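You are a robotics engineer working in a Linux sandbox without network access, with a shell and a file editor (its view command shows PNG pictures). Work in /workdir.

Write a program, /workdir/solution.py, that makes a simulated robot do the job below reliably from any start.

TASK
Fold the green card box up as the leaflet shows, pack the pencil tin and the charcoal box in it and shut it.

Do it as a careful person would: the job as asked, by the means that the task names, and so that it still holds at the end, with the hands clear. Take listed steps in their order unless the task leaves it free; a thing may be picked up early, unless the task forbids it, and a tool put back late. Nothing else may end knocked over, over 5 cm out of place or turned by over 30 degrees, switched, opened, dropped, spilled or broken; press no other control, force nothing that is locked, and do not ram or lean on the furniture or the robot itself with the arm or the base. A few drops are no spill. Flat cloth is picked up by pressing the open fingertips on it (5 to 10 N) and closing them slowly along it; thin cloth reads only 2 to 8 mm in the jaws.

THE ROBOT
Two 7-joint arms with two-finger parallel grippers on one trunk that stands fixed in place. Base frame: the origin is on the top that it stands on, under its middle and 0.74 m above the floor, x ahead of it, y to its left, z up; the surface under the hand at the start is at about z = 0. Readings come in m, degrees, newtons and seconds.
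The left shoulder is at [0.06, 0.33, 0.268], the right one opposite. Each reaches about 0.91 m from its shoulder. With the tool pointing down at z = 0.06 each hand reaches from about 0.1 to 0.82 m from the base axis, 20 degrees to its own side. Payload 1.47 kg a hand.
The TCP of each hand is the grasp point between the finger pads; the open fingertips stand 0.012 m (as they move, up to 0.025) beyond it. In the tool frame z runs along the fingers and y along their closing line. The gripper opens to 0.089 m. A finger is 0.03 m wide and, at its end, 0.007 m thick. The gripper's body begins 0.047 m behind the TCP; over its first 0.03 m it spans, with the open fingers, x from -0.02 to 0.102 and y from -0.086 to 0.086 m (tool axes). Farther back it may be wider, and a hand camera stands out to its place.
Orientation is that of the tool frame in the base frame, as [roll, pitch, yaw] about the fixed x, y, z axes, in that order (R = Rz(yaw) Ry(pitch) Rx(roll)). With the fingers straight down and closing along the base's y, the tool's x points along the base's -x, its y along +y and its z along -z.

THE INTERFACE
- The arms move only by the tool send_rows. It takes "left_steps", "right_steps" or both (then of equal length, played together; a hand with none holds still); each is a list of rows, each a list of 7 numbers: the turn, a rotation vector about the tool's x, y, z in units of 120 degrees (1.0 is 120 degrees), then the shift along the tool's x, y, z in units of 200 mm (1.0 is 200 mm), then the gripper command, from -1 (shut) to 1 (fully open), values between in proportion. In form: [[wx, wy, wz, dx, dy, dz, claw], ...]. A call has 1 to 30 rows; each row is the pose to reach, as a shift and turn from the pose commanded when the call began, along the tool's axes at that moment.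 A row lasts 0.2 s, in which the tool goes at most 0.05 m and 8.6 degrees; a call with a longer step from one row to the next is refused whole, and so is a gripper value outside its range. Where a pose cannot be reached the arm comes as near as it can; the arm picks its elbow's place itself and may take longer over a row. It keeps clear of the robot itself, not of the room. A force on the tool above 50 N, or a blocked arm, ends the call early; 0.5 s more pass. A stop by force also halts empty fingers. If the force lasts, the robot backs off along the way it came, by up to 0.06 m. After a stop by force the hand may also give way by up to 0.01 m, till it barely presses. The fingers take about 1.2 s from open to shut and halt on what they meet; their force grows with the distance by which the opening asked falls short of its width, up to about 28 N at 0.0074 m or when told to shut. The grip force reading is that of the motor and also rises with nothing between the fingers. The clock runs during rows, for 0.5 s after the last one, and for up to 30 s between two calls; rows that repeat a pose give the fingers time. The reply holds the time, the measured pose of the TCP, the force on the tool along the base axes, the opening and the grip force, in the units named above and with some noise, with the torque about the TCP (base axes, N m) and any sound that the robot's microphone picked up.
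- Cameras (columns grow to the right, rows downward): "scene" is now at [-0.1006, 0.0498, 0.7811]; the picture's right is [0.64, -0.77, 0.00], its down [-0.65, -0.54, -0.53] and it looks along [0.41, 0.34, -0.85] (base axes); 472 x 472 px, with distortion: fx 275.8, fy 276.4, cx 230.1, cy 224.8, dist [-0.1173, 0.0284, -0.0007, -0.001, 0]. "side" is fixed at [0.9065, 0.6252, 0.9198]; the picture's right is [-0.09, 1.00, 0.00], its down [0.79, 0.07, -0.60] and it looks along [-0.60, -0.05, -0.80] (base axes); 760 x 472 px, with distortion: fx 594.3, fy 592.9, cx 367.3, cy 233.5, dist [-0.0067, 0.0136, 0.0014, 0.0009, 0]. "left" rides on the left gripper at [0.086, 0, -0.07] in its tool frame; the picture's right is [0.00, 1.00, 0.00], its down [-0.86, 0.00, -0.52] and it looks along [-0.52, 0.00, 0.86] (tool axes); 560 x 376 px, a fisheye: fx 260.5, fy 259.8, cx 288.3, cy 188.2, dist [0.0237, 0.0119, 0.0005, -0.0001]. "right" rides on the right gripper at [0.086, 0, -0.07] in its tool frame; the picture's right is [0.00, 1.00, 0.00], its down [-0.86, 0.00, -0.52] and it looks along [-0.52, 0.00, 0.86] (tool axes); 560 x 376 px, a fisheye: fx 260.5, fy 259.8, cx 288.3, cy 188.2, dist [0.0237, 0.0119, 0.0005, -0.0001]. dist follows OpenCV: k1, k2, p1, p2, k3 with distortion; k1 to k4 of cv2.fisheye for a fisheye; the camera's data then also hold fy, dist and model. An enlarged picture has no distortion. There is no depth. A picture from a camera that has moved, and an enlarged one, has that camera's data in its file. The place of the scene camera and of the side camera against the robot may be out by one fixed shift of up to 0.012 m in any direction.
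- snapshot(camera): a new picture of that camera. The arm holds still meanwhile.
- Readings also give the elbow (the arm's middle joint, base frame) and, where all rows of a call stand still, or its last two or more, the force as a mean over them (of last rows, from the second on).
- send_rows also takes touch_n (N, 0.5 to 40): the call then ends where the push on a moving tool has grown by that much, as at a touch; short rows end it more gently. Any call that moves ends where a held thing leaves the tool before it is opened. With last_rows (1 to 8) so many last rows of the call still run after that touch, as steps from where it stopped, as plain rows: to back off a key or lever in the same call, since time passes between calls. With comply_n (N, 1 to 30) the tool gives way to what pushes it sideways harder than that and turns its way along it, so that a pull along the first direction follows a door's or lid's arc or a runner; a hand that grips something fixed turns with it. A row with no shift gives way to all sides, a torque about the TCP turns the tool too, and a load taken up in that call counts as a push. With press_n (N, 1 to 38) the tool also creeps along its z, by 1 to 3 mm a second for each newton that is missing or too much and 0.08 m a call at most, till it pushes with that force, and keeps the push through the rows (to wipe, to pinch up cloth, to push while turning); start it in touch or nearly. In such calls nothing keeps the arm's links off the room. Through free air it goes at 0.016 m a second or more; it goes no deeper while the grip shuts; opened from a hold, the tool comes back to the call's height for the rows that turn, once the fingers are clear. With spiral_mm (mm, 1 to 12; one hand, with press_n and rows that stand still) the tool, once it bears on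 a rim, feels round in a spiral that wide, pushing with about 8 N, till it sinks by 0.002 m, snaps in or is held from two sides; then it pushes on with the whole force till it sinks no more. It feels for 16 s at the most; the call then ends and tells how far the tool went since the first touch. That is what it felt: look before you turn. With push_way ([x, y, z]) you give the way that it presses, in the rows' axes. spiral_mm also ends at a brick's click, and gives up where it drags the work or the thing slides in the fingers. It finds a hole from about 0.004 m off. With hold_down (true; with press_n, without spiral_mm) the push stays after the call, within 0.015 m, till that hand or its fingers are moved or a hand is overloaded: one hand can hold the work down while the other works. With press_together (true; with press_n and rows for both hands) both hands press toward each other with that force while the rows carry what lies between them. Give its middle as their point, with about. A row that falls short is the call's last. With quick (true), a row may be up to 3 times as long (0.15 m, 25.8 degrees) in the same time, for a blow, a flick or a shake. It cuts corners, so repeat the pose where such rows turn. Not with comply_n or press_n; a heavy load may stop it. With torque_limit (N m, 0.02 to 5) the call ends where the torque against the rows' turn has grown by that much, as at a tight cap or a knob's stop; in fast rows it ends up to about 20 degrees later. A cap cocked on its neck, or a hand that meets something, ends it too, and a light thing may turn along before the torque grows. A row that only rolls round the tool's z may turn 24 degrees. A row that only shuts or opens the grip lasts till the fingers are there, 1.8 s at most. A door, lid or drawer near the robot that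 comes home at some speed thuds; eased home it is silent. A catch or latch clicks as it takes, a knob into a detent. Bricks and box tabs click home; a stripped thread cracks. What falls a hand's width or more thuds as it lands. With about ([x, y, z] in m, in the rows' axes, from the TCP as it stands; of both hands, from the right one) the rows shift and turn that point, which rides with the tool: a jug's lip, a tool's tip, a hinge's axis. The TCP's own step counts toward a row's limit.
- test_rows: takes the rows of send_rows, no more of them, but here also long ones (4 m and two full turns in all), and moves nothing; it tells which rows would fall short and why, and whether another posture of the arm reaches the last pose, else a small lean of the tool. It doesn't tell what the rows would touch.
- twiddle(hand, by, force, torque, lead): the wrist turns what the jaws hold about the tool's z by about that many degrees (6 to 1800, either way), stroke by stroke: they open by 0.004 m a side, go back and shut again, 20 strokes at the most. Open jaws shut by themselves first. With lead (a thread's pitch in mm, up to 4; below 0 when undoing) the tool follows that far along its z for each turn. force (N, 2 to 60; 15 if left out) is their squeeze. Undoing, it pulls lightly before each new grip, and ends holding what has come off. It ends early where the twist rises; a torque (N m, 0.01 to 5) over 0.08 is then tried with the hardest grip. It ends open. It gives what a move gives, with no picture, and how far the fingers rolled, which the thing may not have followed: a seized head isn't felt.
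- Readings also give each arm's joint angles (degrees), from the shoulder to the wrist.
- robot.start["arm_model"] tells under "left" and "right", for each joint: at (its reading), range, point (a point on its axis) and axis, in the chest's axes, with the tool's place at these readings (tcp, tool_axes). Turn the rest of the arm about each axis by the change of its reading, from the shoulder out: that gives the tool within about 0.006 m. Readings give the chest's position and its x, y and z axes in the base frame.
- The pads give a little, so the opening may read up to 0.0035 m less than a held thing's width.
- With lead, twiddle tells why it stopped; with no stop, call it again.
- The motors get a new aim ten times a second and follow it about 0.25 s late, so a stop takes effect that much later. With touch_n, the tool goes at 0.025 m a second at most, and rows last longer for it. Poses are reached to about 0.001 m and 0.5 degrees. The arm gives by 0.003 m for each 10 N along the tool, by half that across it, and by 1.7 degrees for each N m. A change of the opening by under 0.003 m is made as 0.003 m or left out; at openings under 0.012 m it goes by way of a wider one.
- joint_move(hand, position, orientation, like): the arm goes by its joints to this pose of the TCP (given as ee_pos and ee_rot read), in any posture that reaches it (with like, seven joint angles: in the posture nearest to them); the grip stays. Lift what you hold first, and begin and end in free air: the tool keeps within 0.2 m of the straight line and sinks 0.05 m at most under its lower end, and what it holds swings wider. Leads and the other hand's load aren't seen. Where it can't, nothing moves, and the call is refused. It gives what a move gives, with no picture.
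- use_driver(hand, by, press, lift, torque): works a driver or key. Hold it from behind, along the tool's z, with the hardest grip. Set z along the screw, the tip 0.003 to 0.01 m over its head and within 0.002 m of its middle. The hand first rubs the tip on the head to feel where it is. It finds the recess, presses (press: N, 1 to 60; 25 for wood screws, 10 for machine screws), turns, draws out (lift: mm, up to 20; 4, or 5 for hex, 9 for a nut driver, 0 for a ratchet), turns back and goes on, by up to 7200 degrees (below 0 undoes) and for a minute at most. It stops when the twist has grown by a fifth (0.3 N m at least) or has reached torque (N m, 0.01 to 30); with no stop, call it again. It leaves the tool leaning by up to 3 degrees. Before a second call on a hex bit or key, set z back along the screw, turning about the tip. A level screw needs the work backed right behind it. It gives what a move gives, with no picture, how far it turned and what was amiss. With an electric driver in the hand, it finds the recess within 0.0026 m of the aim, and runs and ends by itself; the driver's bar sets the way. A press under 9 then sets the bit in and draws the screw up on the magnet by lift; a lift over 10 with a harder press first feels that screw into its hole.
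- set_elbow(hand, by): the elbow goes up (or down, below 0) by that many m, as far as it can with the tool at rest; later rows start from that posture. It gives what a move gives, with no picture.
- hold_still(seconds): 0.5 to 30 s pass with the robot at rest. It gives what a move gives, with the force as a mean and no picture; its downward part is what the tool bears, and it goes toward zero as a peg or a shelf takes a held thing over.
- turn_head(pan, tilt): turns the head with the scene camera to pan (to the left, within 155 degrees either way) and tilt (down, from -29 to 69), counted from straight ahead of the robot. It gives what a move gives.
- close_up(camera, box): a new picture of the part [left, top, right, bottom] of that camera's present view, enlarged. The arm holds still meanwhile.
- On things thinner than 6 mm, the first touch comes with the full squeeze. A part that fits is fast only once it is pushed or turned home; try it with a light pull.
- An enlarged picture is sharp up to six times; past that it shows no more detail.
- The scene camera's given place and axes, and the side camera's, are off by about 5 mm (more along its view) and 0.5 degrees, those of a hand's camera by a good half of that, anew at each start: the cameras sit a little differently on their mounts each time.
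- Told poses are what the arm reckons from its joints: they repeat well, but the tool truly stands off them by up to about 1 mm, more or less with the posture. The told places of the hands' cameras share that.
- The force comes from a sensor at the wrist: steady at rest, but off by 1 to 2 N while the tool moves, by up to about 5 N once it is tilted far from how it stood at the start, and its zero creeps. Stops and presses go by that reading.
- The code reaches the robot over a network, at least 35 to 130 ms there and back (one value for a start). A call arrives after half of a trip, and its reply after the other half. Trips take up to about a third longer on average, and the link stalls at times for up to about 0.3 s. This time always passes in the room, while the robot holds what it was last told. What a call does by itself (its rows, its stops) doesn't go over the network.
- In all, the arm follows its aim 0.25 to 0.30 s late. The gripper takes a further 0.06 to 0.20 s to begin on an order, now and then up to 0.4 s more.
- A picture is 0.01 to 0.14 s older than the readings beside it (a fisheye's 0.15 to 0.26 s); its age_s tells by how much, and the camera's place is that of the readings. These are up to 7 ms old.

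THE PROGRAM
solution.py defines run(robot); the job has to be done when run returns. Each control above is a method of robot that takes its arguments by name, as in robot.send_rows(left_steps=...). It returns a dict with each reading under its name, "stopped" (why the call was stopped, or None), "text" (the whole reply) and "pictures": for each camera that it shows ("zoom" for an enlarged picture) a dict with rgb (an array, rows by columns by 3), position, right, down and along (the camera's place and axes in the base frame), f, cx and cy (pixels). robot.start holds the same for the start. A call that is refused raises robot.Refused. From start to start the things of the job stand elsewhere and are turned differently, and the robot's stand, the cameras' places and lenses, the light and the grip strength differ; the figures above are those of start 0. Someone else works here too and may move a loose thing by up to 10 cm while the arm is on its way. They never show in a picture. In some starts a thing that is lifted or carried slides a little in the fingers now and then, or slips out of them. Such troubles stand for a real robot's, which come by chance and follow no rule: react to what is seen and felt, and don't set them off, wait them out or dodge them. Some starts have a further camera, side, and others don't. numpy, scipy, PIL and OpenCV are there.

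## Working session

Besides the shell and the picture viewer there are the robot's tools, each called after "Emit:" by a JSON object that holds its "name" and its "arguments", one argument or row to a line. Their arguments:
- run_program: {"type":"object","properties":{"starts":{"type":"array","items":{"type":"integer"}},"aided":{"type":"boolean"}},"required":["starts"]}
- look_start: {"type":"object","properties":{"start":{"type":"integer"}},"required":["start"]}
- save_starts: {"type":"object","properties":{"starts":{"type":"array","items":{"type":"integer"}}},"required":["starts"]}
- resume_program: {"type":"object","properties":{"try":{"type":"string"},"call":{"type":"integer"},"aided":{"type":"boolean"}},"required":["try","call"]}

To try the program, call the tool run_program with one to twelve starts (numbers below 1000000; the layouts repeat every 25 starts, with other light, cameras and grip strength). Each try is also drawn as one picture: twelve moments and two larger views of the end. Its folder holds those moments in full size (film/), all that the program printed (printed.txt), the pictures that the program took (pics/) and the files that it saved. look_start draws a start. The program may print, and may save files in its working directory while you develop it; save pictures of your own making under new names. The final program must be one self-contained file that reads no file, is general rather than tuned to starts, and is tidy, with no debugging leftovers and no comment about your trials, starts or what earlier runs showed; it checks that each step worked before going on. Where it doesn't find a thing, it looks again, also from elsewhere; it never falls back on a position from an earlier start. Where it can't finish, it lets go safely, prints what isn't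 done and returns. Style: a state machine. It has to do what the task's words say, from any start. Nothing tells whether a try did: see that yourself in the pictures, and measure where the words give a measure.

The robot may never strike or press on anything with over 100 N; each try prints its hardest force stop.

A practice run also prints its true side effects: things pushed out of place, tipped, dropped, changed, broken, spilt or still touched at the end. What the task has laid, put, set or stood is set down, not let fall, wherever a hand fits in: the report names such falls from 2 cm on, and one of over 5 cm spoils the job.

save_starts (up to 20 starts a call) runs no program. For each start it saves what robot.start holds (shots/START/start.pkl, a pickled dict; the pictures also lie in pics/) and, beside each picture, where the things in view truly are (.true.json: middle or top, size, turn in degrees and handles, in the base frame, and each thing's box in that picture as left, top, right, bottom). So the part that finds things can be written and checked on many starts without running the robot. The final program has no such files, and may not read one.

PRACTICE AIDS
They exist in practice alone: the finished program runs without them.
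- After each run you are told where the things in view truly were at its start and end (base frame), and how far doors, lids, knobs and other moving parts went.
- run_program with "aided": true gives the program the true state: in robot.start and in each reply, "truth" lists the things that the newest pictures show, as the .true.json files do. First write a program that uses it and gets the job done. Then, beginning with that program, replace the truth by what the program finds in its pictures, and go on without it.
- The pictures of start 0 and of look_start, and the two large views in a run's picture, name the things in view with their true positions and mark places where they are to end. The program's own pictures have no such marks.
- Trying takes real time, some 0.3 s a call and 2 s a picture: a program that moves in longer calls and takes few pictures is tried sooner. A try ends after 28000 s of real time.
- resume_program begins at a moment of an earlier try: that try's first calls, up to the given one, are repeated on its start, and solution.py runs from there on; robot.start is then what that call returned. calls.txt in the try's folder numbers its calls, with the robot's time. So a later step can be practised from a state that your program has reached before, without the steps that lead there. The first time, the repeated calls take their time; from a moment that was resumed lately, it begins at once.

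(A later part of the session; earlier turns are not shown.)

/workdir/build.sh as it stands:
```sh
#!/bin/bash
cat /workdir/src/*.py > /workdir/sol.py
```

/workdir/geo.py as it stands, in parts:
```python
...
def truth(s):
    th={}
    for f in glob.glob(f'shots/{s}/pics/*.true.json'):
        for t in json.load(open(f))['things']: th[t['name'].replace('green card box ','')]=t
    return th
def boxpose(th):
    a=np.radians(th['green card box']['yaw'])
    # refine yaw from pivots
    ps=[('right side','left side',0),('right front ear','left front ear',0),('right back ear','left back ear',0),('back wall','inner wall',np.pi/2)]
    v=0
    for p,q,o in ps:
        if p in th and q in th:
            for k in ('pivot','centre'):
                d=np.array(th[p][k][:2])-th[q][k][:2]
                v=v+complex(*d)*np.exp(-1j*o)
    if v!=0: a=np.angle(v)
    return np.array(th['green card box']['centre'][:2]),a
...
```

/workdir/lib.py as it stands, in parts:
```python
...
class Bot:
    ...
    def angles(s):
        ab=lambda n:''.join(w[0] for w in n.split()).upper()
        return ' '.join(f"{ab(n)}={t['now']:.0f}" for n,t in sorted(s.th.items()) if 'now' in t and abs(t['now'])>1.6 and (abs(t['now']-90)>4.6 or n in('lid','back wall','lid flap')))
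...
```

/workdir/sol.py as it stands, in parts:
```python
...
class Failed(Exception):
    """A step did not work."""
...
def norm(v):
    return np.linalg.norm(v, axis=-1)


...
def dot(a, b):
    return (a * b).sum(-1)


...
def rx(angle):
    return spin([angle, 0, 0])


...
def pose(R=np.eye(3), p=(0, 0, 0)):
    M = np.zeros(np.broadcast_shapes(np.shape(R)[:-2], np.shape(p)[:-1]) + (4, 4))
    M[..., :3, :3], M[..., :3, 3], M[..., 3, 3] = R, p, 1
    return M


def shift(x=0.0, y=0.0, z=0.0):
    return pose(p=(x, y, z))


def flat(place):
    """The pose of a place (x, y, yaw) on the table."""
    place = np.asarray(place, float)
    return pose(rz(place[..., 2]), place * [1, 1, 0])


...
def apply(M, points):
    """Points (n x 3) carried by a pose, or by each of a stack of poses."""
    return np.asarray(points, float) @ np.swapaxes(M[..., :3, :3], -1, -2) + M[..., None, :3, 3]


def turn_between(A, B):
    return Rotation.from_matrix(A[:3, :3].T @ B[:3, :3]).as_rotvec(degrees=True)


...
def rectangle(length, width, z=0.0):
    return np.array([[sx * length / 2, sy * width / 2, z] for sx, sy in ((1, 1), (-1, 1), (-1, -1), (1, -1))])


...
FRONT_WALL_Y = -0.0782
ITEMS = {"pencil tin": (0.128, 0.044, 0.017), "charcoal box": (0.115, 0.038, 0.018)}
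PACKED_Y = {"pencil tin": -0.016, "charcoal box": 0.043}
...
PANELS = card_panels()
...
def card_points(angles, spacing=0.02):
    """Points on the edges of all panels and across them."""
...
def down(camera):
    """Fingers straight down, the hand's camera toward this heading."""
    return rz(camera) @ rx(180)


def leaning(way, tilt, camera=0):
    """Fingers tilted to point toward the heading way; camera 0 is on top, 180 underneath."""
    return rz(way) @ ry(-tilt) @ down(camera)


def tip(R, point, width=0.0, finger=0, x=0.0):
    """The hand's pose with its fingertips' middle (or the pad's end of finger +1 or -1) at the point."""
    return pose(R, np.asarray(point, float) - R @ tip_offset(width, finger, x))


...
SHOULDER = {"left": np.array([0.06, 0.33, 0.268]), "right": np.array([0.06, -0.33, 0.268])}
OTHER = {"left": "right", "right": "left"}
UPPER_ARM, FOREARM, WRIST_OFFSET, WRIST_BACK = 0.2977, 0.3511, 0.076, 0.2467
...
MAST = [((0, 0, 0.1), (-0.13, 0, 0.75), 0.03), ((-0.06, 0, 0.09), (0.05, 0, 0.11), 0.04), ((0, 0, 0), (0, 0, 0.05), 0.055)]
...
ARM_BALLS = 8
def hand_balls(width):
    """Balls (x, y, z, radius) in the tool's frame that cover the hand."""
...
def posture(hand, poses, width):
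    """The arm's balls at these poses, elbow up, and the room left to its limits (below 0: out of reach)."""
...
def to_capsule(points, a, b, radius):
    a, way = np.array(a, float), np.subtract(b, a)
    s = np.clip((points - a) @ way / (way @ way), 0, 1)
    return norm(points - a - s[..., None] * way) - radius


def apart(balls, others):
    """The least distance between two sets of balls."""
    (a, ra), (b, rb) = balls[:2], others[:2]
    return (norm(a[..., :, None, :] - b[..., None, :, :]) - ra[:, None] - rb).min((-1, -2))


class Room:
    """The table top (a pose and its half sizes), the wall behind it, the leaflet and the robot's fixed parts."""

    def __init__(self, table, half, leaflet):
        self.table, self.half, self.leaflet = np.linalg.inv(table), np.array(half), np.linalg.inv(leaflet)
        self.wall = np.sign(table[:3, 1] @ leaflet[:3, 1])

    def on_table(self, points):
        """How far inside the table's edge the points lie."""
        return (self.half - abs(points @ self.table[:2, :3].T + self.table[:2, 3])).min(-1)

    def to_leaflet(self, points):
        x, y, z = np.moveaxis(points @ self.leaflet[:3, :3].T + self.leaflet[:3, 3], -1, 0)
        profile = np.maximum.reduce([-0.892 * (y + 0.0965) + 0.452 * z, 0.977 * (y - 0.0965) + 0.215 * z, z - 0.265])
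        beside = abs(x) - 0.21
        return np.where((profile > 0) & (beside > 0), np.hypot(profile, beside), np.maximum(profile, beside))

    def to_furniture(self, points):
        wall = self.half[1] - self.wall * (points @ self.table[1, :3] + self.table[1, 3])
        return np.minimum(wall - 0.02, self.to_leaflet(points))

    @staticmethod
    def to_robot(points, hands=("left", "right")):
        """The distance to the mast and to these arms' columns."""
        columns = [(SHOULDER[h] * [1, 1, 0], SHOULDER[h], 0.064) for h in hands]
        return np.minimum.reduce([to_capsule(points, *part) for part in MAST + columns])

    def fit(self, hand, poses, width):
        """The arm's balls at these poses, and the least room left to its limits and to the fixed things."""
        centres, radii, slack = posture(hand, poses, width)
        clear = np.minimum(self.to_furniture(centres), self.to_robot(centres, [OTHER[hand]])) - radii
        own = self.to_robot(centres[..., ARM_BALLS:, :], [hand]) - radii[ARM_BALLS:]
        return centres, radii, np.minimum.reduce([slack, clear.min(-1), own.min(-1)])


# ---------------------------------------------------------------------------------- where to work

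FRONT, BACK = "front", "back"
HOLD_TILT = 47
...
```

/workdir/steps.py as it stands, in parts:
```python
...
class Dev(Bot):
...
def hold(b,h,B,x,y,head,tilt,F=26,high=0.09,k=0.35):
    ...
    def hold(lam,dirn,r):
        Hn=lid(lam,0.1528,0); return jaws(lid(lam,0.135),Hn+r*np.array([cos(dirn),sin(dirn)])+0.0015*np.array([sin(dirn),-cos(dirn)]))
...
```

```bash
cd /workdir && python3 - <<'EOF'
import re
s=open('src/20_room.py').read()
i=s.index('class Room:')
s=s[:i]+'''class Room:
    """What is known to be table (a pose on its near edge with y across it, its extent and depth), and the leaflet."""

    def __init__(self, table, ends, depth, leaflet):
        self.table, self.ends, self.depth, self.leaflet = np.linalg.inv(table), ends, depth, leaflet

    def on_table(self, points):
        """How far inside the table's edges the points lie."""
        x, y, _ = coordinates(self.table, points)
        return np.minimum(np.minimum(x - self.ends[0], self.ends[1] - x), np.minimum(y, self.depth - y))

    def to_leaflet(self, points):
        x, y, z = coordinates(np.linalg.inv(self.leaflet), points)
        profile = np.maximum(np.maximum(-0.892 * (y + 0.0965) + 0.452 * z, 0.977 * (y - 0.0965) + 0.215 * z), z - 0.265)
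        beside = abs(x) - 0.21
        return np.where((profile > 0) & (beside > 0), np.hypot(profile, beside), np.maximum(profile, beside))

    def to_furniture(self, points):
        """The distance to the leaflet, or to where a wall may stand behind or beside the table."""
        x, y, _ = coordinates(self.table, points)
        walls = np.minimum(np.minimum(x - self.ends[0], self.ends[1] - x) + 0.2, self.depth - y)
        return np.minimum(walls, self.to_leaflet(points))

    @staticmethod
    def to_robot(points, hands=HANDS):
        """The distance to the mast and to these arms' columns."""
        columns = [(SHOULDER[h] * [1, 1, 0], SHOULDER[h], 0.064) for h in hands]
        return np.minimum.reduce([to_capsule(points, *part) for part in MAST + columns])

    def fit(self, hand, poses, width):
        """The arm's balls at these poses, and the least room left to its limits and to the fixed things."""
        centres, radii, slack = posture(hand, poses, width)
        clear = np.minimum(self.to_furniture(centres), self.to_robot(centres, [OTHER[hand]])) - radii
        own = self.to_robot(centres[..., ARM_BALLS:, :], [hand]) - radii[ARM_BALLS:]
        return centres, radii, np.minimum.reduce([slack, clear.min(-1), own.min(-1)])


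'''
s=s.replace('OTHER = {','HANDS = ("left", "right")\nOTHER = {')
s=s.replace('''    return (norm(a[..., :, None, :] - b[..., None, :, :]) - ra[:, None] - rb).min((-1, -2))''',
'''    squares = dot(a, a)[..., :, None] + dot(b, b)[..., None, :] - 2 * a @ np.swapaxes(b, -1, -2)
    return (np.sqrt(abs(squares)) - ra[:, None] - rb).min((-1, -2))''')
open('src/20_room.py','w').write(s)
s=open('src/10_geometry.py').read()
s=s.replace('''def turn_between''','''def coordinates(M, points):
    """The x, y and z of points (in any shape) carried by a pose."""
    return np.tensordot(M[:3, :3], points, (1, -1)) + M[:3, 3].reshape([3] + [1] * (np.ndim(points) - 1))


def turn_between''')
s=s.replace('''    return np.linalg.norm(v, axis=-1)''','''    return np.sqrt(dot(v, v))''').replace('''    return (a * b).sum(-1)''','''    return np.einsum("...i,...i->...", a, b)''')
open('src/10_geometry.py','w').write(s)
EOF
cat > src/30_plan.py <<'EOF'
# ---------------------------------------------------------------------------------- where to work

STEADY, WORKING = 0, 1
HOLD_TILT = 47
ENOUGH, AMPLE = 0.012, 0.024
SIGN = {"right": 1, "left": -1}
TRAY = {"front wall": 89.5, "wall top": 86.5, "inner wall": 93,
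        **{f"{side} {part}": 89 for side in SIGN for part in ("side", "front ear")}}
OPEN = {"back wall": 45, "lid": 17}
SHUT = {"back wall": 89, "lid": 93, "flap": 87}


class Need:
    """Fingertip points (x, y, z and maybe a tilt about x, in the box's frame) that a hand must reach,
    turned in one of these ways."""

    def __init__(self, role, width, turns, *points):
        self.role, self.width, self.turns, self.points = role, width, turns, np.array([p[:3] for p in points])
        self.poses = np.array([[tip(rx(sum(p[3:])) @ R, p[:3], width) for p in points] for R in turns])


class Stage:
    """The room that a piece of work takes: the creases that it sets, points that must lie on the table,
    and the hands' needs, that of a steady hand first."""

    def __init__(self, result, firm, *needs):
        self.result, self.needs = result, needs
        self.firm = np.vstack([rectangle(0.16, 0.16), np.reshape(firm, (-1, 3))])


def upright(*cameras):
    return [down(camera) for camera in cameras]


def holding(y, way, leans):
    return Need(STEADY, 0, [leaning(way + lean, HOLD_TILT) for lean in leans], (0, y, 0.012), (0, y, 0.09))


def lid_finger(tilt):
    return [leaning(way, tilt, camera) for way in (-90, -100, -80, -110, -70) for camera in (90, -90)]


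def work_stages():
    straight = (0, 8, -8, 16, -16)
    stages = {
        "front wall": Stage(TRAY, [(0, -0.205, 0)], holding(0.058, -90, straight),
                            Need(WORKING, 0.045, upright(0, 180), (0, -0.176, 0), (0, -0.07, 0.005),
                                 (0, -0.158, 0.068, 38), (0, -0.06, 0.043, 38))),
        "flap": Stage({"flap": 58}, [(0, 0.34, 0)], holding(0.18, 90, straight),
                      Need(WORKING, 0.03, upright(0, 180), (0, 0.321, 0, -5), (0, 0.25, 0.03, -16), (0, 0.28, 0.09, -16))),
        "back wall": Stage(OPEN, [], Need(STEADY, 0.035, upright(0, 180), (0, FRONT_WALL_Y, 0.03), (0, FRONT_WALL_Y, 0.03, 12)),
                           Need(WORKING, 0, lid_finger(50), (0, 0.35, 0.015), (0, 0.165, 0.135), (0, 0.085, 0.04))),
        "pack": Stage({}, [], Need(WORKING, 0.06, upright(0, 180), *[(0, y, z) for y in PACKED_Y.values() for z in (0.008, 0.09)])),
        "shut": Stage(SHUT, [], Need(STEADY, 0, [leaning(90, 25, 180)], (0, -0.13, 0.04), (0, -0.08, 0.055, -15)),
                      Need(WORKING, 0, lid_finger(45), (0, 0.22, 0.08), (0, 0.08, 0.125), (0, 0.015, 0.06))),
    }
    for side, s in SIGN.items():
        away = [s * lean for lean in (0, 10, -10, 20, 30, 40, 50, 60)]
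        stages[f"{side} side"] = Stage(
            {f"{side} side": 87}, [(s * 0.155, 0.02, 0)], holding(0.058, -90, away),
            Need(WORKING, 0.06, upright(-90), (s * 0.118, 0.02, 0), (s * 0.02, -0.035, 0.02)))
        stages[f"{side} back ear"] = Stage(
            {f"{side} back ear": 86}, [(0, 0.28, 0)], holding(0.262, -90, straight + (30, -30, 45, -45)),
            Need(WORKING, 0, upright(-90, 0, 180), (s * 0.115, 0.12, 0.01), (s * 0.05, 0.055, 0.01), (s * 0.125, 0.05, 0.035)))
        stages[f"{side} front ear"] = Stage(
            {f"{side} front ear": 86}, [], holding(0.058, -90, straight),
            Need(WORKING, 0, upright(0, 180, -90), (s * 0.115, -0.12, 0.01), (s * 0.05, -0.055, 0.01), (s * 0.125, -0.05, 0.035)))
        stages[f"{side} wing"] = Stage(
            {f"{side} wing": 92}, [(s * 0.14, 0.235, 0), (0, 0.28, 0)], holding(0.262, -90, away),
            Need(WORKING, 0.04, upright(-90), (s * 0.116, 0.235, 0), (s * 0.03, 0.185, 0.015)))
    return stages


STAGES = work_stages()


def wall_grips(angles):
    """The poses (in the box's frame) at which a hand can take the box by a wall that stands."""
    grips = []
    if angles["inner wall"] > 80:
        grips += [tip(R, (x, FRONT_WALL_Y, 0.03)) for x in (0, 0.03, -0.03) for R in upright(0, 180)]
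    for side, s in SIGN.items():
        if angles[f"{side} side"] > 75 and angles["back wall"] < 20:
            grips += [tip(R, (s * 0.0865, y, 0.03)) for y in (0, 0.04, -0.04) for R in upright(-90, 90)]
    return np.array(grips)


def in_parts(function, places):
    return np.concatenate([function(places[i:i + 2000]) for i in range(0, len(places) + 1, 2000)])


def card_room(room, card, firm, places):
    """The room that the card has toward the furniture and the table's edge, and what stands up toward the robot."""
    B = flat(places)
    return np.minimum.reduce([room.to_furniture(apply(B, card)).min(-1) - 0.003, room.on_table(apply(B, firm)).min(-1) + 0.005,
                              room.to_robot(apply(B, card[card[:, 2] > 0.015])).min(-1, initial=1) + 0.005])


def rate(room, stage, card, hands, places):
    """For each place, the room (up to AMPLE) that a stage has there, then the best turn for each of its needs."""
    B, rating = flat(places), np.zeros((len(places), 1 + len(stage.needs)))
    score = rating[:, 0]
    score[:] = np.minimum(card_room(room, card, stage.firm, places), AMPLE)
    steady, links = np.zeros((len(places), len(hand_balls(0)) + ARM_BALLS, 3)), ARM_BALLS + 2
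    for k, need in enumerate(stage.needs):
        best = np.full(len(places), -1.0)
        for j, poses in enumerate(need.poses):
            rows = np.nonzero((score > 0) & (best < score))[0]
            centres, radii, free = room.fit(hands[need.role], B[rows, None] @ poses, need.width)
            free = np.minimum(free.min(-1), score[rows])
            if k:
                mine, other = centres[free > 0], steady[rows[free > 0], None]
                free[free > 0] = np.minimum.reduce([
                    free[free > 0], apart((mine[:, :, :links], radii[:links]), (other, radii)).min(-1),
                    apart((mine, radii), (other[:, :, :links], radii[:links])).min(-1)])
            better = free > best[rows]
            best[rows[better]], rating[rows[better], 1 + k] = free[better], j
            if need.role == STEADY:
                steady[rows[better]] = centres[better, 0]
        score[:] = best
    return rating


def grip_room(room, grips, places):
    """The room that the best grip of either hand has at each place."""
    B, best = flat(places), np.full(len(places), -1.0)
    for hand, grip in itertools.product(HANDS, grips):
        rows = np.nonzero((best < AMPLE) & (norm(places[:, :2] - SHOULDER[hand][:2]) < 0.82))[0]
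        best[rows] = np.maximum(best[rows], room.fit(hand, B[rows] @ grip, 0.035)[2])
    return best


def near_items(card, items, places):
    """How near the card comes to the loose things (name: place)."""
    nearest = np.ones(len(places))
    for name, place in items.items():
        x, y, _ = coordinates(np.linalg.inv(flat(place)), apply(flat(places), card))
        nearest = np.minimum(nearest, np.maximum(abs(x) - ITEMS[name][0] / 2, abs(y) - ITEMS[name][1] / 2).min(-1))
    return nearest


class Map:
    """The places that the box can be slid to from where it is, each with the cost of the way there."""

    def __init__(self, room, angles, items, start, reach, turn):
        grips, card = wall_grips(angles), card_points(angles, 0.05)
        step = np.array([0.02, 0.02, 7.5]) if len(grips) else np.array([0.01, 0.01, 7.5])
        half = np.round([reach, reach, turn if len(grips) else 0] / step).astype(int)
        cells = np.argwhere(np.ones(2 * half + 1))
        places = start + (cells - half) * step
        inside = (room.on_table(places * [1, 1, 0]) > 0.03) & (room.to_leaflet(places * [1, 1, 0]) > 0.07)
        cells, places = cells[inside], places[inside]
        free = in_parts(lambda part: card_room(room, card, rectangle(0.15, 0.15), part), places)
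        origin = np.argmin(norm((places - start) / step))
        least = min(0, free[origin] - 0.002)
        if len(grips):
            free[free > least] = np.minimum(free[free > least], in_parts(lambda part: grip_room(room, grips, part), places[free > least]))
        keep = (free > least) | (np.arange(len(free)) == origin)
        cells, self.places, free, origin = cells[keep], places[keep], free[keep], keep[:origin].sum()
        blocked = in_parts(lambda part: near_items(card, items, part), self.places) < 0.02
        toll = 1 + 3 * np.clip(1 - free / AMPLE, 0, 3) + 2 * blocked
        a, b = cKDTree(cells).query_pairs(1.8, output_type="ndarray").T
        lengths = norm((self.places[a] - self.places[b]) * [1, 1, 0.002]) * (toll[a] + toll[b]) / 2
        graph = coo_matrix((lengths, (a, b)), (len(cells), len(cells)))
        self.cost, self.previous = dijkstra(graph, directed=False, indices=origin, return_predecessors=True)
        self.cost += 0.15 * blocked
        self.step = step * (half > 0)

    def route(self, node):
        nodes = [node]
        while self.previous[nodes[-1]] >= 0:
            nodes.append(self.previous[nodes[-1]])
        return self.places[nodes[::-1]]


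class Station:
    """A stage at a place, with the hands (steady, working) that do it and how each need's hand is turned."""

    def __init__(self, room, name, angles, hands, places):
        self.name, self.stage, self.hands = name, STAGES[name], hands
        self.card = np.vstack([card_points(angles, 0.05), card_points({**angles, **self.stage.result}, 0.05)])
        self.rating = in_parts(lambda part: rate(room, self.stage, self.card, hands, part), places)
        best = np.argmax(self.rating[:, 0])
        self.place, self.room, self.route = places[best], self.rating[best, 0], places[best, None]
        self.turns = [need.turns[int(j)] for need, j in zip(self.stage.needs, self.rating[best, 1:])]
        self.poses = [need.poses[int(j)] for need, j in zip(self.stage.needs, self.rating[best, 1:])]


def find_station(room, names, angles, items, place, workers=HANDS):
    """The station, for one of these stages, that has the most room for the least moving of the box."""
    choices = [(name, (OTHER[hand], hand)) for name in names for hand in workers]
    here = max((Station(room, name, angles, hands, place[None]) for name, hands in choices), key=lambda s: s.room)
    if here.room >= ENOUGH:
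        return here
    best, lowest = here, 15 * (AMPLE - here.room) - 0.1 if here.room > 0 else np.inf
    for reach, turn in ((0.12, 30), (0.3, 60), (1.1, 195)):
        area = Map(room, angles, items, place, reach, turn)
        for name, hands in choices:
            nodes = np.nonzero(area.cost < lowest)[0]
            if not len(nodes):
                continue
            free = Station(room, name, angles, hands, area.places[nodes]).rating[:, 0]
            cost = np.where(free > 0, area.cost[nodes] + 15 * (AMPLE - free), np.inf)
            if cost.min() < lowest:
                lowest, route = cost.min(), area.route(nodes[np.argmin(cost)])
                around = np.array(list(itertools.product((0, -0.33, 0.33), repeat=3))) * area.step
                best = Station(room, name, angles, hands, route[-1] + around)
                best.route = np.vstack([route, best.place])
        if lowest < reach + 0.1:
            break
    if best.room <= 0:
        raise Failed(f"found no place with room for the {names[0]}")
    return best


EOF
cat > offl.py <<'EOF'
import sys,glob,time,pickle; sys.path.insert(0,'/workdir')
from sol import *
from geo import truth
np.set_printoptions(precision=3,suppress=True,linewidth=200)
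ALL=sorted(int(p.split('/')[-2]) for p in glob.glob('/workdir/shots/*/start.pkl'))
def pl(t): return np.array([*t['centre'][:2],t['yaw']])
def nominal_table(s):
    if s%25 in(1,4,5): return flat((-0.12,0,-90))
    return flat((0.06,0.33,-135))@shift(0,-0.088)
def nominal_room(s,th,st):
    tb=nominal_table(s); L=flat(pl(th['leaflet']))
    P=[apply(L,rectangle(.42,.193)),apply(flat(pl(th['green card box'])),rectangle(.27,.37))]
    P+=[apply(flat(pl(th[n])),rectangle(*ITEMS[n][:2])) for n in ITEMS]+[SHOULDER[h]+rectangle(.12,.12) for h in HANDS]
    x,y,_=coordinates(np.linalg.inv(tb),np.vstack(P))
    return Room(tb,(x.min(),x.max()),max(y.max(),0.75),L)
def world(s):
    th=truth(s); return nominal_room(s,th,None),th
def st(p): d=p[:2]-[0.06,0.33]; return f"(s{(d[0]+d[1])*70.7:.0f} t{(d[0]-d[1])*70.7:.0f} {p[2]:.0f})"
EOF
cat > p_test.py <<'EOF'
from offl import *
for s in [int(a) for a in sys.argv[1:]] or ALL:
    room,th=world(s); t0=time.time(); p=pl(th['green card box']); ang={n:0 for n in PANELS}
    items={n:pl(th[n]) for n in ITEMS}; f=(lambda p:f"({p[0]*100:.0f},{p[1]*100:.0f},{p[2]:.0f})") if s in(1,4,5) else st
    line=f'{s} {f(p)}'
    try:
      for grp in (['side'],['back ear'],['front ear'],'front wall',['wing'],'flap','back wall','pencil tin','charcoal box','shut'):
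        names=[f'{a} {grp[0]}' for a in SIGN] if isinstance(grp,list) else [grp]; workers=HANDS
        if names[0] in ITEMS:
            q=items.pop(grp); names=['pack']
            workers=[h for h in HANDS if room.fit(h,np.array([tip(down(q[2]+d),(*q[:2],0.005),0.07) for d in(0,180)]),0.07)[2].max()>0]
            if not workers: line+=' NOPICK'; continue
        while names:
            S=find_station(room,names,ang,items,p,workers); names.remove(S.name)
            line+=' '+''.join(w[0] for w in S.name.split()).upper()+S.hands[1][0]+f'{S.room*1000:.0f}'
            if len(S.route)>1: line+='>'+f(S.place)
            for n in list(items):
                if near_items(S.card,{n:items[n]},S.route).min()<0.015: line+='!'+n[0]
            p=S.place; ang.update(S.stage.result)
    except Failed as e: line+=' FAILED '+str(e)
    print(line,f'{time.time()-t0:.0f}s',flush=True)
EOF
./build.sh; export OMP_NUM_THREADS=1 OPENBLAS_NUM_THREADS=1; (timeout 550 python3 p_test.py 0 2 6 7 8 9 10 11 12 13 1 5 > /tmp/p1.txt 2>&1 &) ; timeout 550 python3 p_test.py 14 15 16 17 18 19 20 21 22 24 28 4 > /tmp/p2.txt 2>&1; sleep 10; cat /tmp/p1.txt /tmp/p2.txt
```

```text
0 (s32 t13 139) RSl24>(s32 t10 139) LSl12 LBEl24 RBEl24>(s39 t3 154) RFEl24>(s34 t6 146) LFEl24 FWl24 LWl24>(s36 t3 154) RWl24>(s44 t13 122) Fr24>(s42 t15 137) BWr24>(s39 t9 152) Pl24 NOPICK Sr24>(s32 t10 152) 3s
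2 (s25 t15 107) RSl24 LSl24>(s32 t14 130) LBEl16 RBEl24>(s37 t4 144) RFEl24>(s34 t6 144) LFEl24 FWl24 LWl24>(s35 t8 152) RWl24>(s42 t6 182) Fr13 BWr24>(s40 t9 174) Pl24 Pr24>(s15 t22 174) Sr24 4s
6 (s25 t8 127) RSl22 LSl24>(s24 t13 134) LBEr23>(s23 t15 127) RBEl24>(s39 t5 142) RFEl24>(s34 t7 142) LFEl24 FWl24 LWl24>(s34 t7 157) RWl24>(s48 t6 140)!p Fr24>(s43 t4 155)!p BWr24>(s38 t4 162) Pl24 NOPICK Sr24>(s32 t10 162) 5s
7 (s22 t15 133) LSl23 RSl24>(s24 t13 126) LBEr12 RBEl24>(s38 t5 140) RFEl24>(s35 t7 148) LFEl24 FWl24 LWl18 RWl17>(s45 t4 178) Fr24>(s43 t6 170) BWr24>(s39 t7 163) Pl24 NOPICK Sr24>(s34 t13 163) 4s
8 (s22 t4 113) RSl24>(s22 t9 113) LSl24>(s27 t10 136) LBEl24>(s27 t13 143) RBEl24>(s35 t21 113) RFEl22 LFEl24>(s25 t17 128) FWl24 LWr19 RWl24>(s38 t21 106) Fr24>(s36 t21 128) BWr24>(s34 t19 143) Pl24 NOPICK Sr24 3s
9 (s28 t12 154) LSl24>(s28 t9 154) RSl15 LBEl24 RBEl24>(s34 t17 129) RFEl24 LFEl24>(s34 t14 129) FWl14 LWl24>(s38 t13 137) RWl24>(s42 t17 114) Fr24>(s42 t17 137) BWr14 Pl24 Pr24>(s13 t19 137) Sr24>(s13 t19 152) 3s
10 (s32 t12 168) RSl24 LSl24 LBEl24 RBEl24>(s36 t16 168) RFEl24 LFEl24 FWl24 LWl15 RWl24>(s36 t16 176) Fr24>(s36 t16 153) BWr24 Pl24 Pr24>(s15 t20 153) Sr24 3s
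11 (s25 t11 108) RSl24 LSl24>(s29 t13 130) LBEl24>(s30 t14 138) RBEl24>(s35 t13 130) RFEl24 LFEl24 FWl24>(s33 t11 130) LWl24>(s36 t11 138) RWl24>(s42 t14 116) Fr24>(s42 t14 138) BWr24>(s42 t14 146) Pl24 Pr24>(s13 t17 146) Sr17 4s
12 (s28 t10 132) RSl24 LSl13 LBEl24>(s25 t13 154) RBEl24>(s37 t4 200) LFEl24>(s31 t4 200) RFEl20 FWl24>(s31 t7 177) LWl24 RWl11>(s38 t3 192) Fr24>(s37 t4 170) BWr24 Pl24 Pr24>(s14 t18 170) Sr24 5s
13 (s24 t8 147) LSl24>(s25 t6 147) RSl24>(s25 t9 130) LBEr24>(s21 t15 124)!c RBEl24>(s37 t19 117)!c RFEl15 LFEl15 FWl24>(s31 t16 124) RWl24>(s40 t19 110) LWl4>(s39 t17 124) Fr24>(s36 t17 132) BWr7>(s36 t11 147) Pl24 Pr18>(s13 t15 142) Sr24>(s14 t14 149) 13s
1 (12,-15,-173) LSl1>(15,9,-173)!p RSl12>(23,7,-203)!p LBEl11>(21,5,-210) RBEl17>(19,-7,-186) LFEl24>(23,11,-208) RFEl14>(29,9,-233)!p FWl14!p LWl21>(20,3,-210)!p RWl24>(51,11,-265)!p Fr24 BWr21>(45,26,-223) NOPICK Pr24>(41,24,-223) Sr24>(41,24,-215) 19s
5 (2,56,-177) RSl2>(7,55,-177)!c FAILED found no place with room for the left side 6s
14 (s22 t7 122) RSl20>(s23 t8 122) LSl21>(s27 t6 144)!p LBEl3!p RBEl24>(s39 t6 144)!p RFEl24>(s34 t6 144)!p LFEl24!p FWl24!p LWr11>(s28 t5 144) RWl24>(s42 t16 114)!p Fr21>(s35 t8 147)!p BWr6>(s38 t6 154)!p Pl24 Pr11>(s12 t12 157) Sr11 26s
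15 (s21 t9 163) LSl24 RSl24>(s25 t13 133) LBEl24>(s24 t14 148) RBEl24>(s32 t26 118) RFEl24 LFEl24 FWl24>(s28 t24 126) LWr24>(s22 t16 126) RWl24>(s37 t27 96) Fr24>(s35 t28 118) BWr24>(s35 t26 133) Pl24 NOPICK Sr24 5s
16 (s30 t9 112) RSl24 LSl24>(s33 t12 127) RBEl24>(s35 t14 127) LBEl24 RFEl24 LFEl24 FWl24>(s33 t12 127) LWl24>(s39 t7 150) RWl24>(s43 t14 120) Fr24>(s43 t14 142) BWr14 Pl24 NOPICK Sr24>(s35 t17 142) 3s
17 (s21 t12 122) RSl24>(s23 t10 122) LSl24>(s23 t13 132) LBEr13 RBEl24>(s33 t23 109) RFEl17 LFEl17 FWl24>(s29 t22 119) LWr23>(s23 t19 119) RWl24>(s35 t27 97) Fr24>(s33 t23 127) BWr17>(s33 t17 142) Pl24 NOPICK Sr24 4s
18 (s20 t13 104) RSl24 LSl24>(s24 t11 134) LBEl24>(s27 t6 156) RBEl24>(s38 t3 149) RFEl24>(s34 t4 149) LFEl24 FWl24 LWl24>(s34 t4 164) RWl24>(s39 t27 109) Fr24>(s38 t28 117) BWr22>(s44 t28 126) Pl24 Pl24 Sr24>(s37 t27 134) 4s
19 (s21 t15 150) LSl24>(s22 t12 150) RSl24>(s25 t12 128) LBEr24>(s21 t13 128) RBEl24>(s38 t5 148) RFEl24>(s34 t3 155) LFEl24 FWl24 LWl24>(s32 t5 163) RWl24>(s41 t27 112) Fr24>(s31 t20 128) BWr24>(s29 t13 150) Pl24 NOPICK Sr24 10s
20 (s24 t16 105) RSl24>(s25 t15 105)!c LSl24>(s33 t13 128) LBEl14 RBEl24>(s34 t15 128) RFEl24 LFEl24 FWl24>(s33 t13 128) LWl24>(s35 t13 142) RWl24>(s44 t13 120) Fr24>(s44 t13 142) BWr24>(s42 t15 150) Pl24 Pr24>(s16 t22 150) Sr24 5s
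21 (s24 t12 108) RSl24 LSl24>(s26 t6 146) LBEl24>(s29 t6 153) RBEl24>(s38 t3 146) RFEl24>(s35 t6 160) LFEl24 FWl24 LWl24 RWl20>(s40 t4 188) Fr24>(s40 t4 166) BWr24>(s39 t6 166) Pl24 NOPICK Sr24>(s33 t12 166) 3s
22 (s36 t14 136) RSl24 LSl24 RBEl24 LBEl24 RFEl24 LFEl24 FWl24>(s35 t6 166) LWl24 RWl24>(s48 t8 166) Fr14 BWr24>(s39 t8 166) Pl24 Pr24>(s15 t21 166) Sr24 3s
24 (s32 t12 111) RSl14 LSl24>(s31 t11 134) LBEl24>(s34 t11 134) RBEl10 RFEl24 LFEl24 FWl24 LWl24>(s39 t5 148) RWl24>(s45 t11 126) Fr24>(s43 t12 141) BWr16>(s39 t5 156) Pl24 NOPICK Sr24>(s32 t10 156) 3s
28 (s26 t8 123) RSl19 LSl24>(s25 t10 136) LBEr24>(s22 t13 128)!c RBEl24>(s34 t14 128)!p!c RFEl24!p LFEl24!p FWl7!p LWl24>(s37 t6 148) RWl24>(s40 t17 111)!p Fr24>(s36 t13 141)!p BWr24>(s32 t4 161) Pl24 NOPICK Sr24>(s29 t4 161) 9s
4 (1,-16,-167) FAILED found no place with room for the right side 1s
```

```bash
cd /workdir && python3 - <<'EOF'
s=open('src/30_plan.py').read()
i=s.index('def work_stages'); j=s.index('def wall_grips')
s=s[:i]+'''def work_stages():
    """name: the ways in which that step can be done."""
    straight, wide = (0, 8, -8, 16, -16), (0, 15, -15, 30, -30, 45, -45)
    stages = {
        "front wall": [Stage(TRAY, [(0, -0.205, 0)], holding(0.058, -90, straight),
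                             Need(WORKING, 0.045, upright(0, 180), (0, -0.176, 0), (0, -0.07, 0.005),
                                  (0, -0.158, 0.068, 38), (0, -0.06, 0.043, 38)))],
        "flap": [Stage({"flap": 58}, [(0, 0.34, 0)], holding(0.18, 90, straight),
                       Need(WORKING, 0.03, upright(0, 180), (0, 0.321, 0, -5), (0, 0.25, 0.03, -16), (0, 0.28, 0.09, -16)))],
        "back wall": [Stage(OPEN, [],
                            Need(STEADY, 0.035, upright(0, 180), (0, FRONT_WALL_Y, 0.03), (0, FRONT_WALL_Y, 0.03, 12)),
                            Need(WORKING, 0, lid_finger(50), (0, 0.35, 0.015), (0, 0.165, 0.135), (0, 0.085, 0.04)))],
        "lid": [Stage(SHUT, [], Need(STEADY, 0, [leaning(90, 25, 180)], (0, -0.13, 0.04), (0, -0.08, 0.055, -15)),
                      Need(WORKING, 0, lid_finger(45), (0, 0.22, 0.08), (0, 0.08, 0.125), (0, 0.015, 0.06)))],
    }
    for name, y in PACKED_Y.items():
        stages[name] = [Stage({}, [], Need(WORKING, 0.06, upright(0, 180), (0, y, 0.008), (0, y, 0.09)))]
    for side, s in SIGN.items():
        leans = np.array([0, 10, -10, 20, 30, 40, 50, 60]) * s
        stages[f"{side} side"] = [
            Stage({f"{side} side": 87}, [(s * 0.155, end * 0.02, 0)], holding(end * 0.058, end * -90, end * leans),
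                  Need(WORKING, 0.06, upright(end * -90), (s * 0.118, end * 0.02, 0), (s * 0.02, end * -0.035, 0.02)))
            for end in (1, -1)]
        stages[f"{side} wing"] = [
            Stage({f"{side} wing": 92}, [(s * 0.14, y, 0), (0, 0.28, 0)], holding(y + end * 0.027, end * -90, end * leans[:n]),
                  Need(WORKING, 0.04, upright(end * -90), (s * 0.116, y, 0), (s * 0.03, y - end * 0.05, 0.015)))
            for end, y, n in ((1, 0.235, 8), (-1, 0.205, 4))]
        for ear, end, holds in (("back", 1, [holding(0.262, -90, wide), holding(-0.058, 90, straight)]),
                                ("front", -1, [holding(0.058, -90, straight)])):
            sweep = Need(WORKING, 0, upright(0, 180, end * 90, end * -90)[:3],
                         (s * 0.115, end * 0.12, 0.01), (s * 0.05, end * 0.055, 0.01), (s * 0.125, end * 0.05, 0.035))
            stages[f"{side} {ear} ear"] = [Stage({f"{side} {ear} ear": 86}, hold.points[0] * [1, 1.1, 0], hold, sweep) for hold in holds]
    return stages


STAGES = work_stages()


'''+s[j:]
i=s.index('class Station')
s=s[:i]+'''class Station:
    """A step's stage at the best of some places, with its hands (steady, working) and how each is turned."""

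    def __init__(self, room, angles, name, stage, hands, places):
        self.name, self.stage, self.hands = name, stage, hands
        self.card = np.vstack([card_points(angles, 0.05), card_points({**angles, **stage.result}, 0.05)])
        rating = in_parts(lambda part: rate(room, stage, self.card, hands, part), places)
        self.rooms, best = rating[:, 0], np.argmax(rating[:, 0])
        self.place, self.room, self.route = places[best], rating[best, 0], places[best, None]
        self.turns = [need.turns[int(j)] for need, j in zip(stage.needs, rating[best, 1:])]
        self.poses = [need.poses[int(j)] for need, j in zip(stage.needs, rating[best, 1:])]


def stations(room, angles, names, places):
    return [Station(room, angles, name, stage, (OTHER[hand], hand), places)
            for name in names for stage in STAGES[name] for hand in HANDS]


def cramped(room):
    """What too little room is worth, as a way to slide the box."""
    return np.where(room > 0, 10 * (AMPLE - room) + 80 * np.maximum(ENOUGH - room, 0), np.inf)


def find_station(room, angles, items, place, names, later):
    """A station for one of these steps that has room, takes little moving of the box and suits the later steps too."""
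    here = stations(room, angles, names, place[None])
    best = max(here, key=lambda station: station.room)
    if best.room >= ENOUGH:
        return best
    for reach, turn in ((0.16, 45), (0.3, 75), (1.1, 195)):
        area = Map(room, angles, items, place, reach, turn)
        found = stations(room, angles, names, area.places)
        costs = np.array([area.cost + cramped(station.rooms) for station in found])
        if costs.min() < 2 * reach + 0.1:
            break
    if MOVE_COST + costs.min() >= cramped(best.room):
        if best.room <= 0:
            raise Failed(f"found no place with room for the {names[0]}")
        return best
    cost = costs.min(0)
    nodes = np.nonzero(cost < cost.min() + 3 * MOVE_COST)[0]
    for name in (names[1:] and names) + later[:3]:
        if len(nodes):
            nodes = nodes[np.max([other.rooms for other in stations(room, angles, [name], area.places[nodes])], 0) > ENOUGH + 0.004]
            cost[nodes] -= MOVE_COST
    node = np.argmin(cost)
    best, route = found[np.argmin(costs[:, node])], area.route(node)
    around = np.array(list(itertools.product((0, -0.3, 0.3), repeat=3))) * area.step
    best = Station(room, angles, best.name, best.stage, best.hands, route[-1] + around)
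    best.route = np.vstack([route, best.place])
    return best


'''
s=s.replace("ENOUGH, AMPLE = 0.012, 0.024","ENOUGH, AMPLE = 0.012, 0.024\nMOVE_COST = 0.15").replace("upright(0, 180, end * 90, end * -90)[:3]","upright(0, 180, -90)")
s=s.replace("        self.cost += 0.15 * blocked","        self.cost += MOVE_COST * blocked")
open('src/30_plan.py','w').write(s)
EOF
cat > p_test.py <<'EOF'
from offl import *
G=[['right side','left side'],['right back ear','left back ear'],['right front ear','left front ear'],['front wall'],['right wing','left wing'],['flap'],['back wall'],['pencil tin'],['charcoal box'],['lid']]
for s in [int(a) for a in sys.argv[1:]] or ALL:
    room,th=world(s); t0=time.time(); p=pl(th['green card box']); ang={n:0 for n in PANELS}
    items={n:pl(th[n]) for n in ITEMS}; f=(lambda p:f"({p[0]*100:.0f},{p[1]*100:.0f},{p[2]:.0f})") if s in(1,4,5) else st
    line=f'{s} {f(p)}'; n=0
    try:
      for k,grp in enumerate(G):
        names=list(grp); items.pop(names[0],0)
        while names:
            S=find_station(room,ang,items,p,names,sum(G[k+1:],[])); names.remove(S.name)
            if len(S.route)>1: line+=' >'+f(S.place); n+=1
            line+=' '+''.join(w[0] for w in S.name.split()).upper()+S.hands[1][0]+"'"*STAGES[S.name].index(S.stage)+(f'{S.room*1000:.0f}' if S.room<0.02 else '')
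            for m in list(items):
                if near_items(S.card,{m:items[m]},S.route).min()<0.015: line+='!'+m[0]; items.pop(m)
            p=S.place; ang.update(S.stage.result)
    except Failed as e: line+=' FAILED '+str(e)
    print(line,f'n={n} {time.time()-t0:.0f}s',flush=True)
EOF
./build.sh; export OMP_NUM_THREADS=1 OPENBLAS_NUM_THREADS=1; (timeout 550 python3 p_test.py 0 2 6 7 8 9 10 11 12 13 1 5 > /tmp/p1.txt 2>&1 &) ; timeout 550 python3 p_test.py 14 15 16 17 18 19 20 21 22 24 28 4 > /tmp/p2.txt 2>&1; while pgrep -f p_test >/dev/null; do sleep 2; done; cat /tmp/p1.txt /tmp/p2.txt
```

```text
0 (s32 t13 139) >(s36 t10 139) RSl!p LSl18 LBEl RBEl20 RFEl LFEl FWl13 LWl15 >(s49 t11 146) RWl Fr17 >(s30 t10 154) BWr PTl CBl Lr n=3 3s
2 (s25 t15 107) RSl >(s34 t12 130) LSl LBEl RBEl20 RFEl LFEl FWl19 LWr'17 >(s43 t21 152) RWl Fr BWr PTl CBl >(s36 t19 152) Lr n=3 5s
6 (s25 t8 127) RSl >(s35 t10 134) LSl!p LBEl RBEl RFEl LFEl FWl17 >(s46 t16 134) LWl RWl Fr >(s43 t18 142) BWr PTl CBl >(s36 t20 142) Lr n=4 6s
7 (s22 t15 133) LSl >(s35 t10 133) RSl!p LBEl RBEl RFEl LFEl FWl15 >(s46 t16 133) LWl RWl Fr >(s34 t15 148) BWr PTl CBl Lr n=3 5s
8 (s22 t4 113) >(s22 t9 113) RSl >(s35 t10 136) LSl!p LBEl RBEl20 RFEl LFEl FWl16 >(s46 t16 136) LWl RWl Fr >(s35 t16 150) BWr PTl CBl Lr n=4 6s
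9 (s28 t12 154) >(s30 t9 154) RSl LSl LBEl >(s34 t13 129) RBEl RFEl LFEl FWl14 LWr'17 >(s46 t18 134) RWl!p Fr >(s33 t14 150) BWr PTl CBl Lr n=4 4s
10 (s32 t12 168) RSl LSl LBEl >(s36 t16 168) RBEl RFEl LFEl FWl LWl15 >(s42 t19 160) RWl Fr18 BWr PTl CBl >(s36 t19 160) Lr n=3 5s
11 (s25 t11 108) RSl >(s35 t13 130) LSl RBEl LBEl RFEl LFEl >(s33 t11 130) FWl LWr'16 >(s46 t18 130) RWl Fr >(s35 t16 148) BWr PTl CBl Lr n=4 4s
12 (s28 t10 132) RSl LSl13 >(s35 t12 132) RBEl!p LBEl RFEl LFEl >(s29 t12 132) FWl >(s39 t22 102) RWl >(s39 t19 140) LWl Fr BWr PTl CBl >(s36 t22 140) Lr n=5 9s
13 (s24 t8 147) >(s25 t6 147) LSl >(s33 t15 124) RSl!p RBEl18 LBEl18 RFEl LFEl FWl15 LWr'17 >(s47 t15 140) RWl Fr >(s20 t13 12) BWl PTl CBl >(s22 t5 14) Ll n=5 15s
1 (12,-15,-173) >(15,-22,-173) LSl'4 >(25,8,-240) RSr'!p RBEr'19 LBEr'19 >(31,14,-233) LFEl RFEl16 >(29,18,-233) FWl >(43,18,-256) LWr' RWr'16 Fr >(45,26,-226) BWr PTl CBl >(43,26,-210) Lr n=7 18s
5 (2,56,-177) >(7,55,-177) RSl2!c >(13,56,-370) LSl'11!p >(11,56,-347) RBEl'13 LBEl'13 FAILED found no place with room for the right front ear n=3 31s
14 (s22 t7 122) >(s23 t8 122) RSl >(s27 t6 144) LSl!p >(s34 t13 127) RBEl LBEl RFEl LFEl >(s33 t12 127) FWl LWr'12 >(s47 t14 135) RWl Fr20 >(s20 t11 15) BWl PTl15 CBl >(s22 t4 12) Ll n=7 17s
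15 (s21 t9 163) LSl >(s37 t13 148) RSl!p LBEl RBEl17 RFEl LFEl FWl15 LWl >(s45 t21 140) RWl Fr BWr18 PTl CBl >(s37 t21 140) Lr n=3 4s
16 (s30 t9 112) RSl >(s35 t13 127) LSl RBEl18 LBEl18 RFEl LFEl >(s33 t11 127) FWl >(s43 t12 122) RWl >(s42 t8 144) LWl Fr17 >(s31 t5 159) BWr PTl CBl Lr14 n=5 7s
17 (s21 t12 122) >(s23 t10 122) RSl >(s35 t19 124) LSl!p RBEl LBEl RFEl LFEl >(s32 t16 124) FWl LWr' >(s43 t24 124) RWl Fr >(s31 t13 147) BWr18 PTl CBl Lr n=5 5s
18 (s20 t13 104) RSl >(s18 t14 104) LSr' >(s34 t21 119) RBEl!p LBEl RFEl LFEl >(s31 t19 126) FWl LWr'16 >(s42 t27 126) RWl Fr BWr19 PTl CBl >(s38 t26 134) Lr n=5 7s
19 (s21 t15 150) >(s28 t8 150) LSl RSl LBEl16 >(s36 t9 135) RBEl!p RFEl LFEl >(s34 t8 135) FWl >(s47 t15 135) RWl LWl Fr >(s31 t14 148) BWr PTl CBl Lr n=5 6s
20 (s24 t16 105) RSl11!c >(s34 t15 128) LSl RBEl LBEl RFEl LFEl >(s20 t17 170) FWl LWl >(s11 t23 208) RWr' Fr >(s17 t17 178) BWr PTl CBl Lr n=4 6s
21 (s24 t12 108) RSl >(s33 t19 123) LSl!p RBEl LBEl RFEl LFEl >(s32 t17 130) FWl >(s43 t23 130) LWl RWl18 Fr BWr PTl CBl >(s38 t26 138) Lr n=4 7s
22 (s36 t14 136) RSl LSl RBEl LBEl RFEl LFEl >(s36 t11 156) FWl >(s46 t15 134) LWl RWl Fr18 >(s36 t19 141) BWr PTl CBl Lr n=3 5s
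24 (s32 t12 111) RSl14 >(s35 t9 136) LSl LBEl RBEl RFEl LFEl FWl17 >(s41 t15 113) RWl >(s43 t5 151) LWl Fr >(s39 t5 156) BWr16 PTl CBl >(s32 t10 156) Lr n=5 6s
28 (s26 t8 123) RSl19 >(s35 t11 130) LSl!p RBEl LBEl RFEl LFEl FWl12 LWr'15 >(s46 t20 128) RWl Fr19 >(s41 t10 148) BWr17 PTl CBl >(s33 t10 148) Lr n=4 4s
4 (1,-16,-167) >(12,-20,-167) LSl'12 >(26,-46,-127) RSr' >(26,-46,-148) RBEr'18 LBEr'18 >(25,-42,-132) LFEl6 FAILED found no place with room for the right front ear n=4 12s
```

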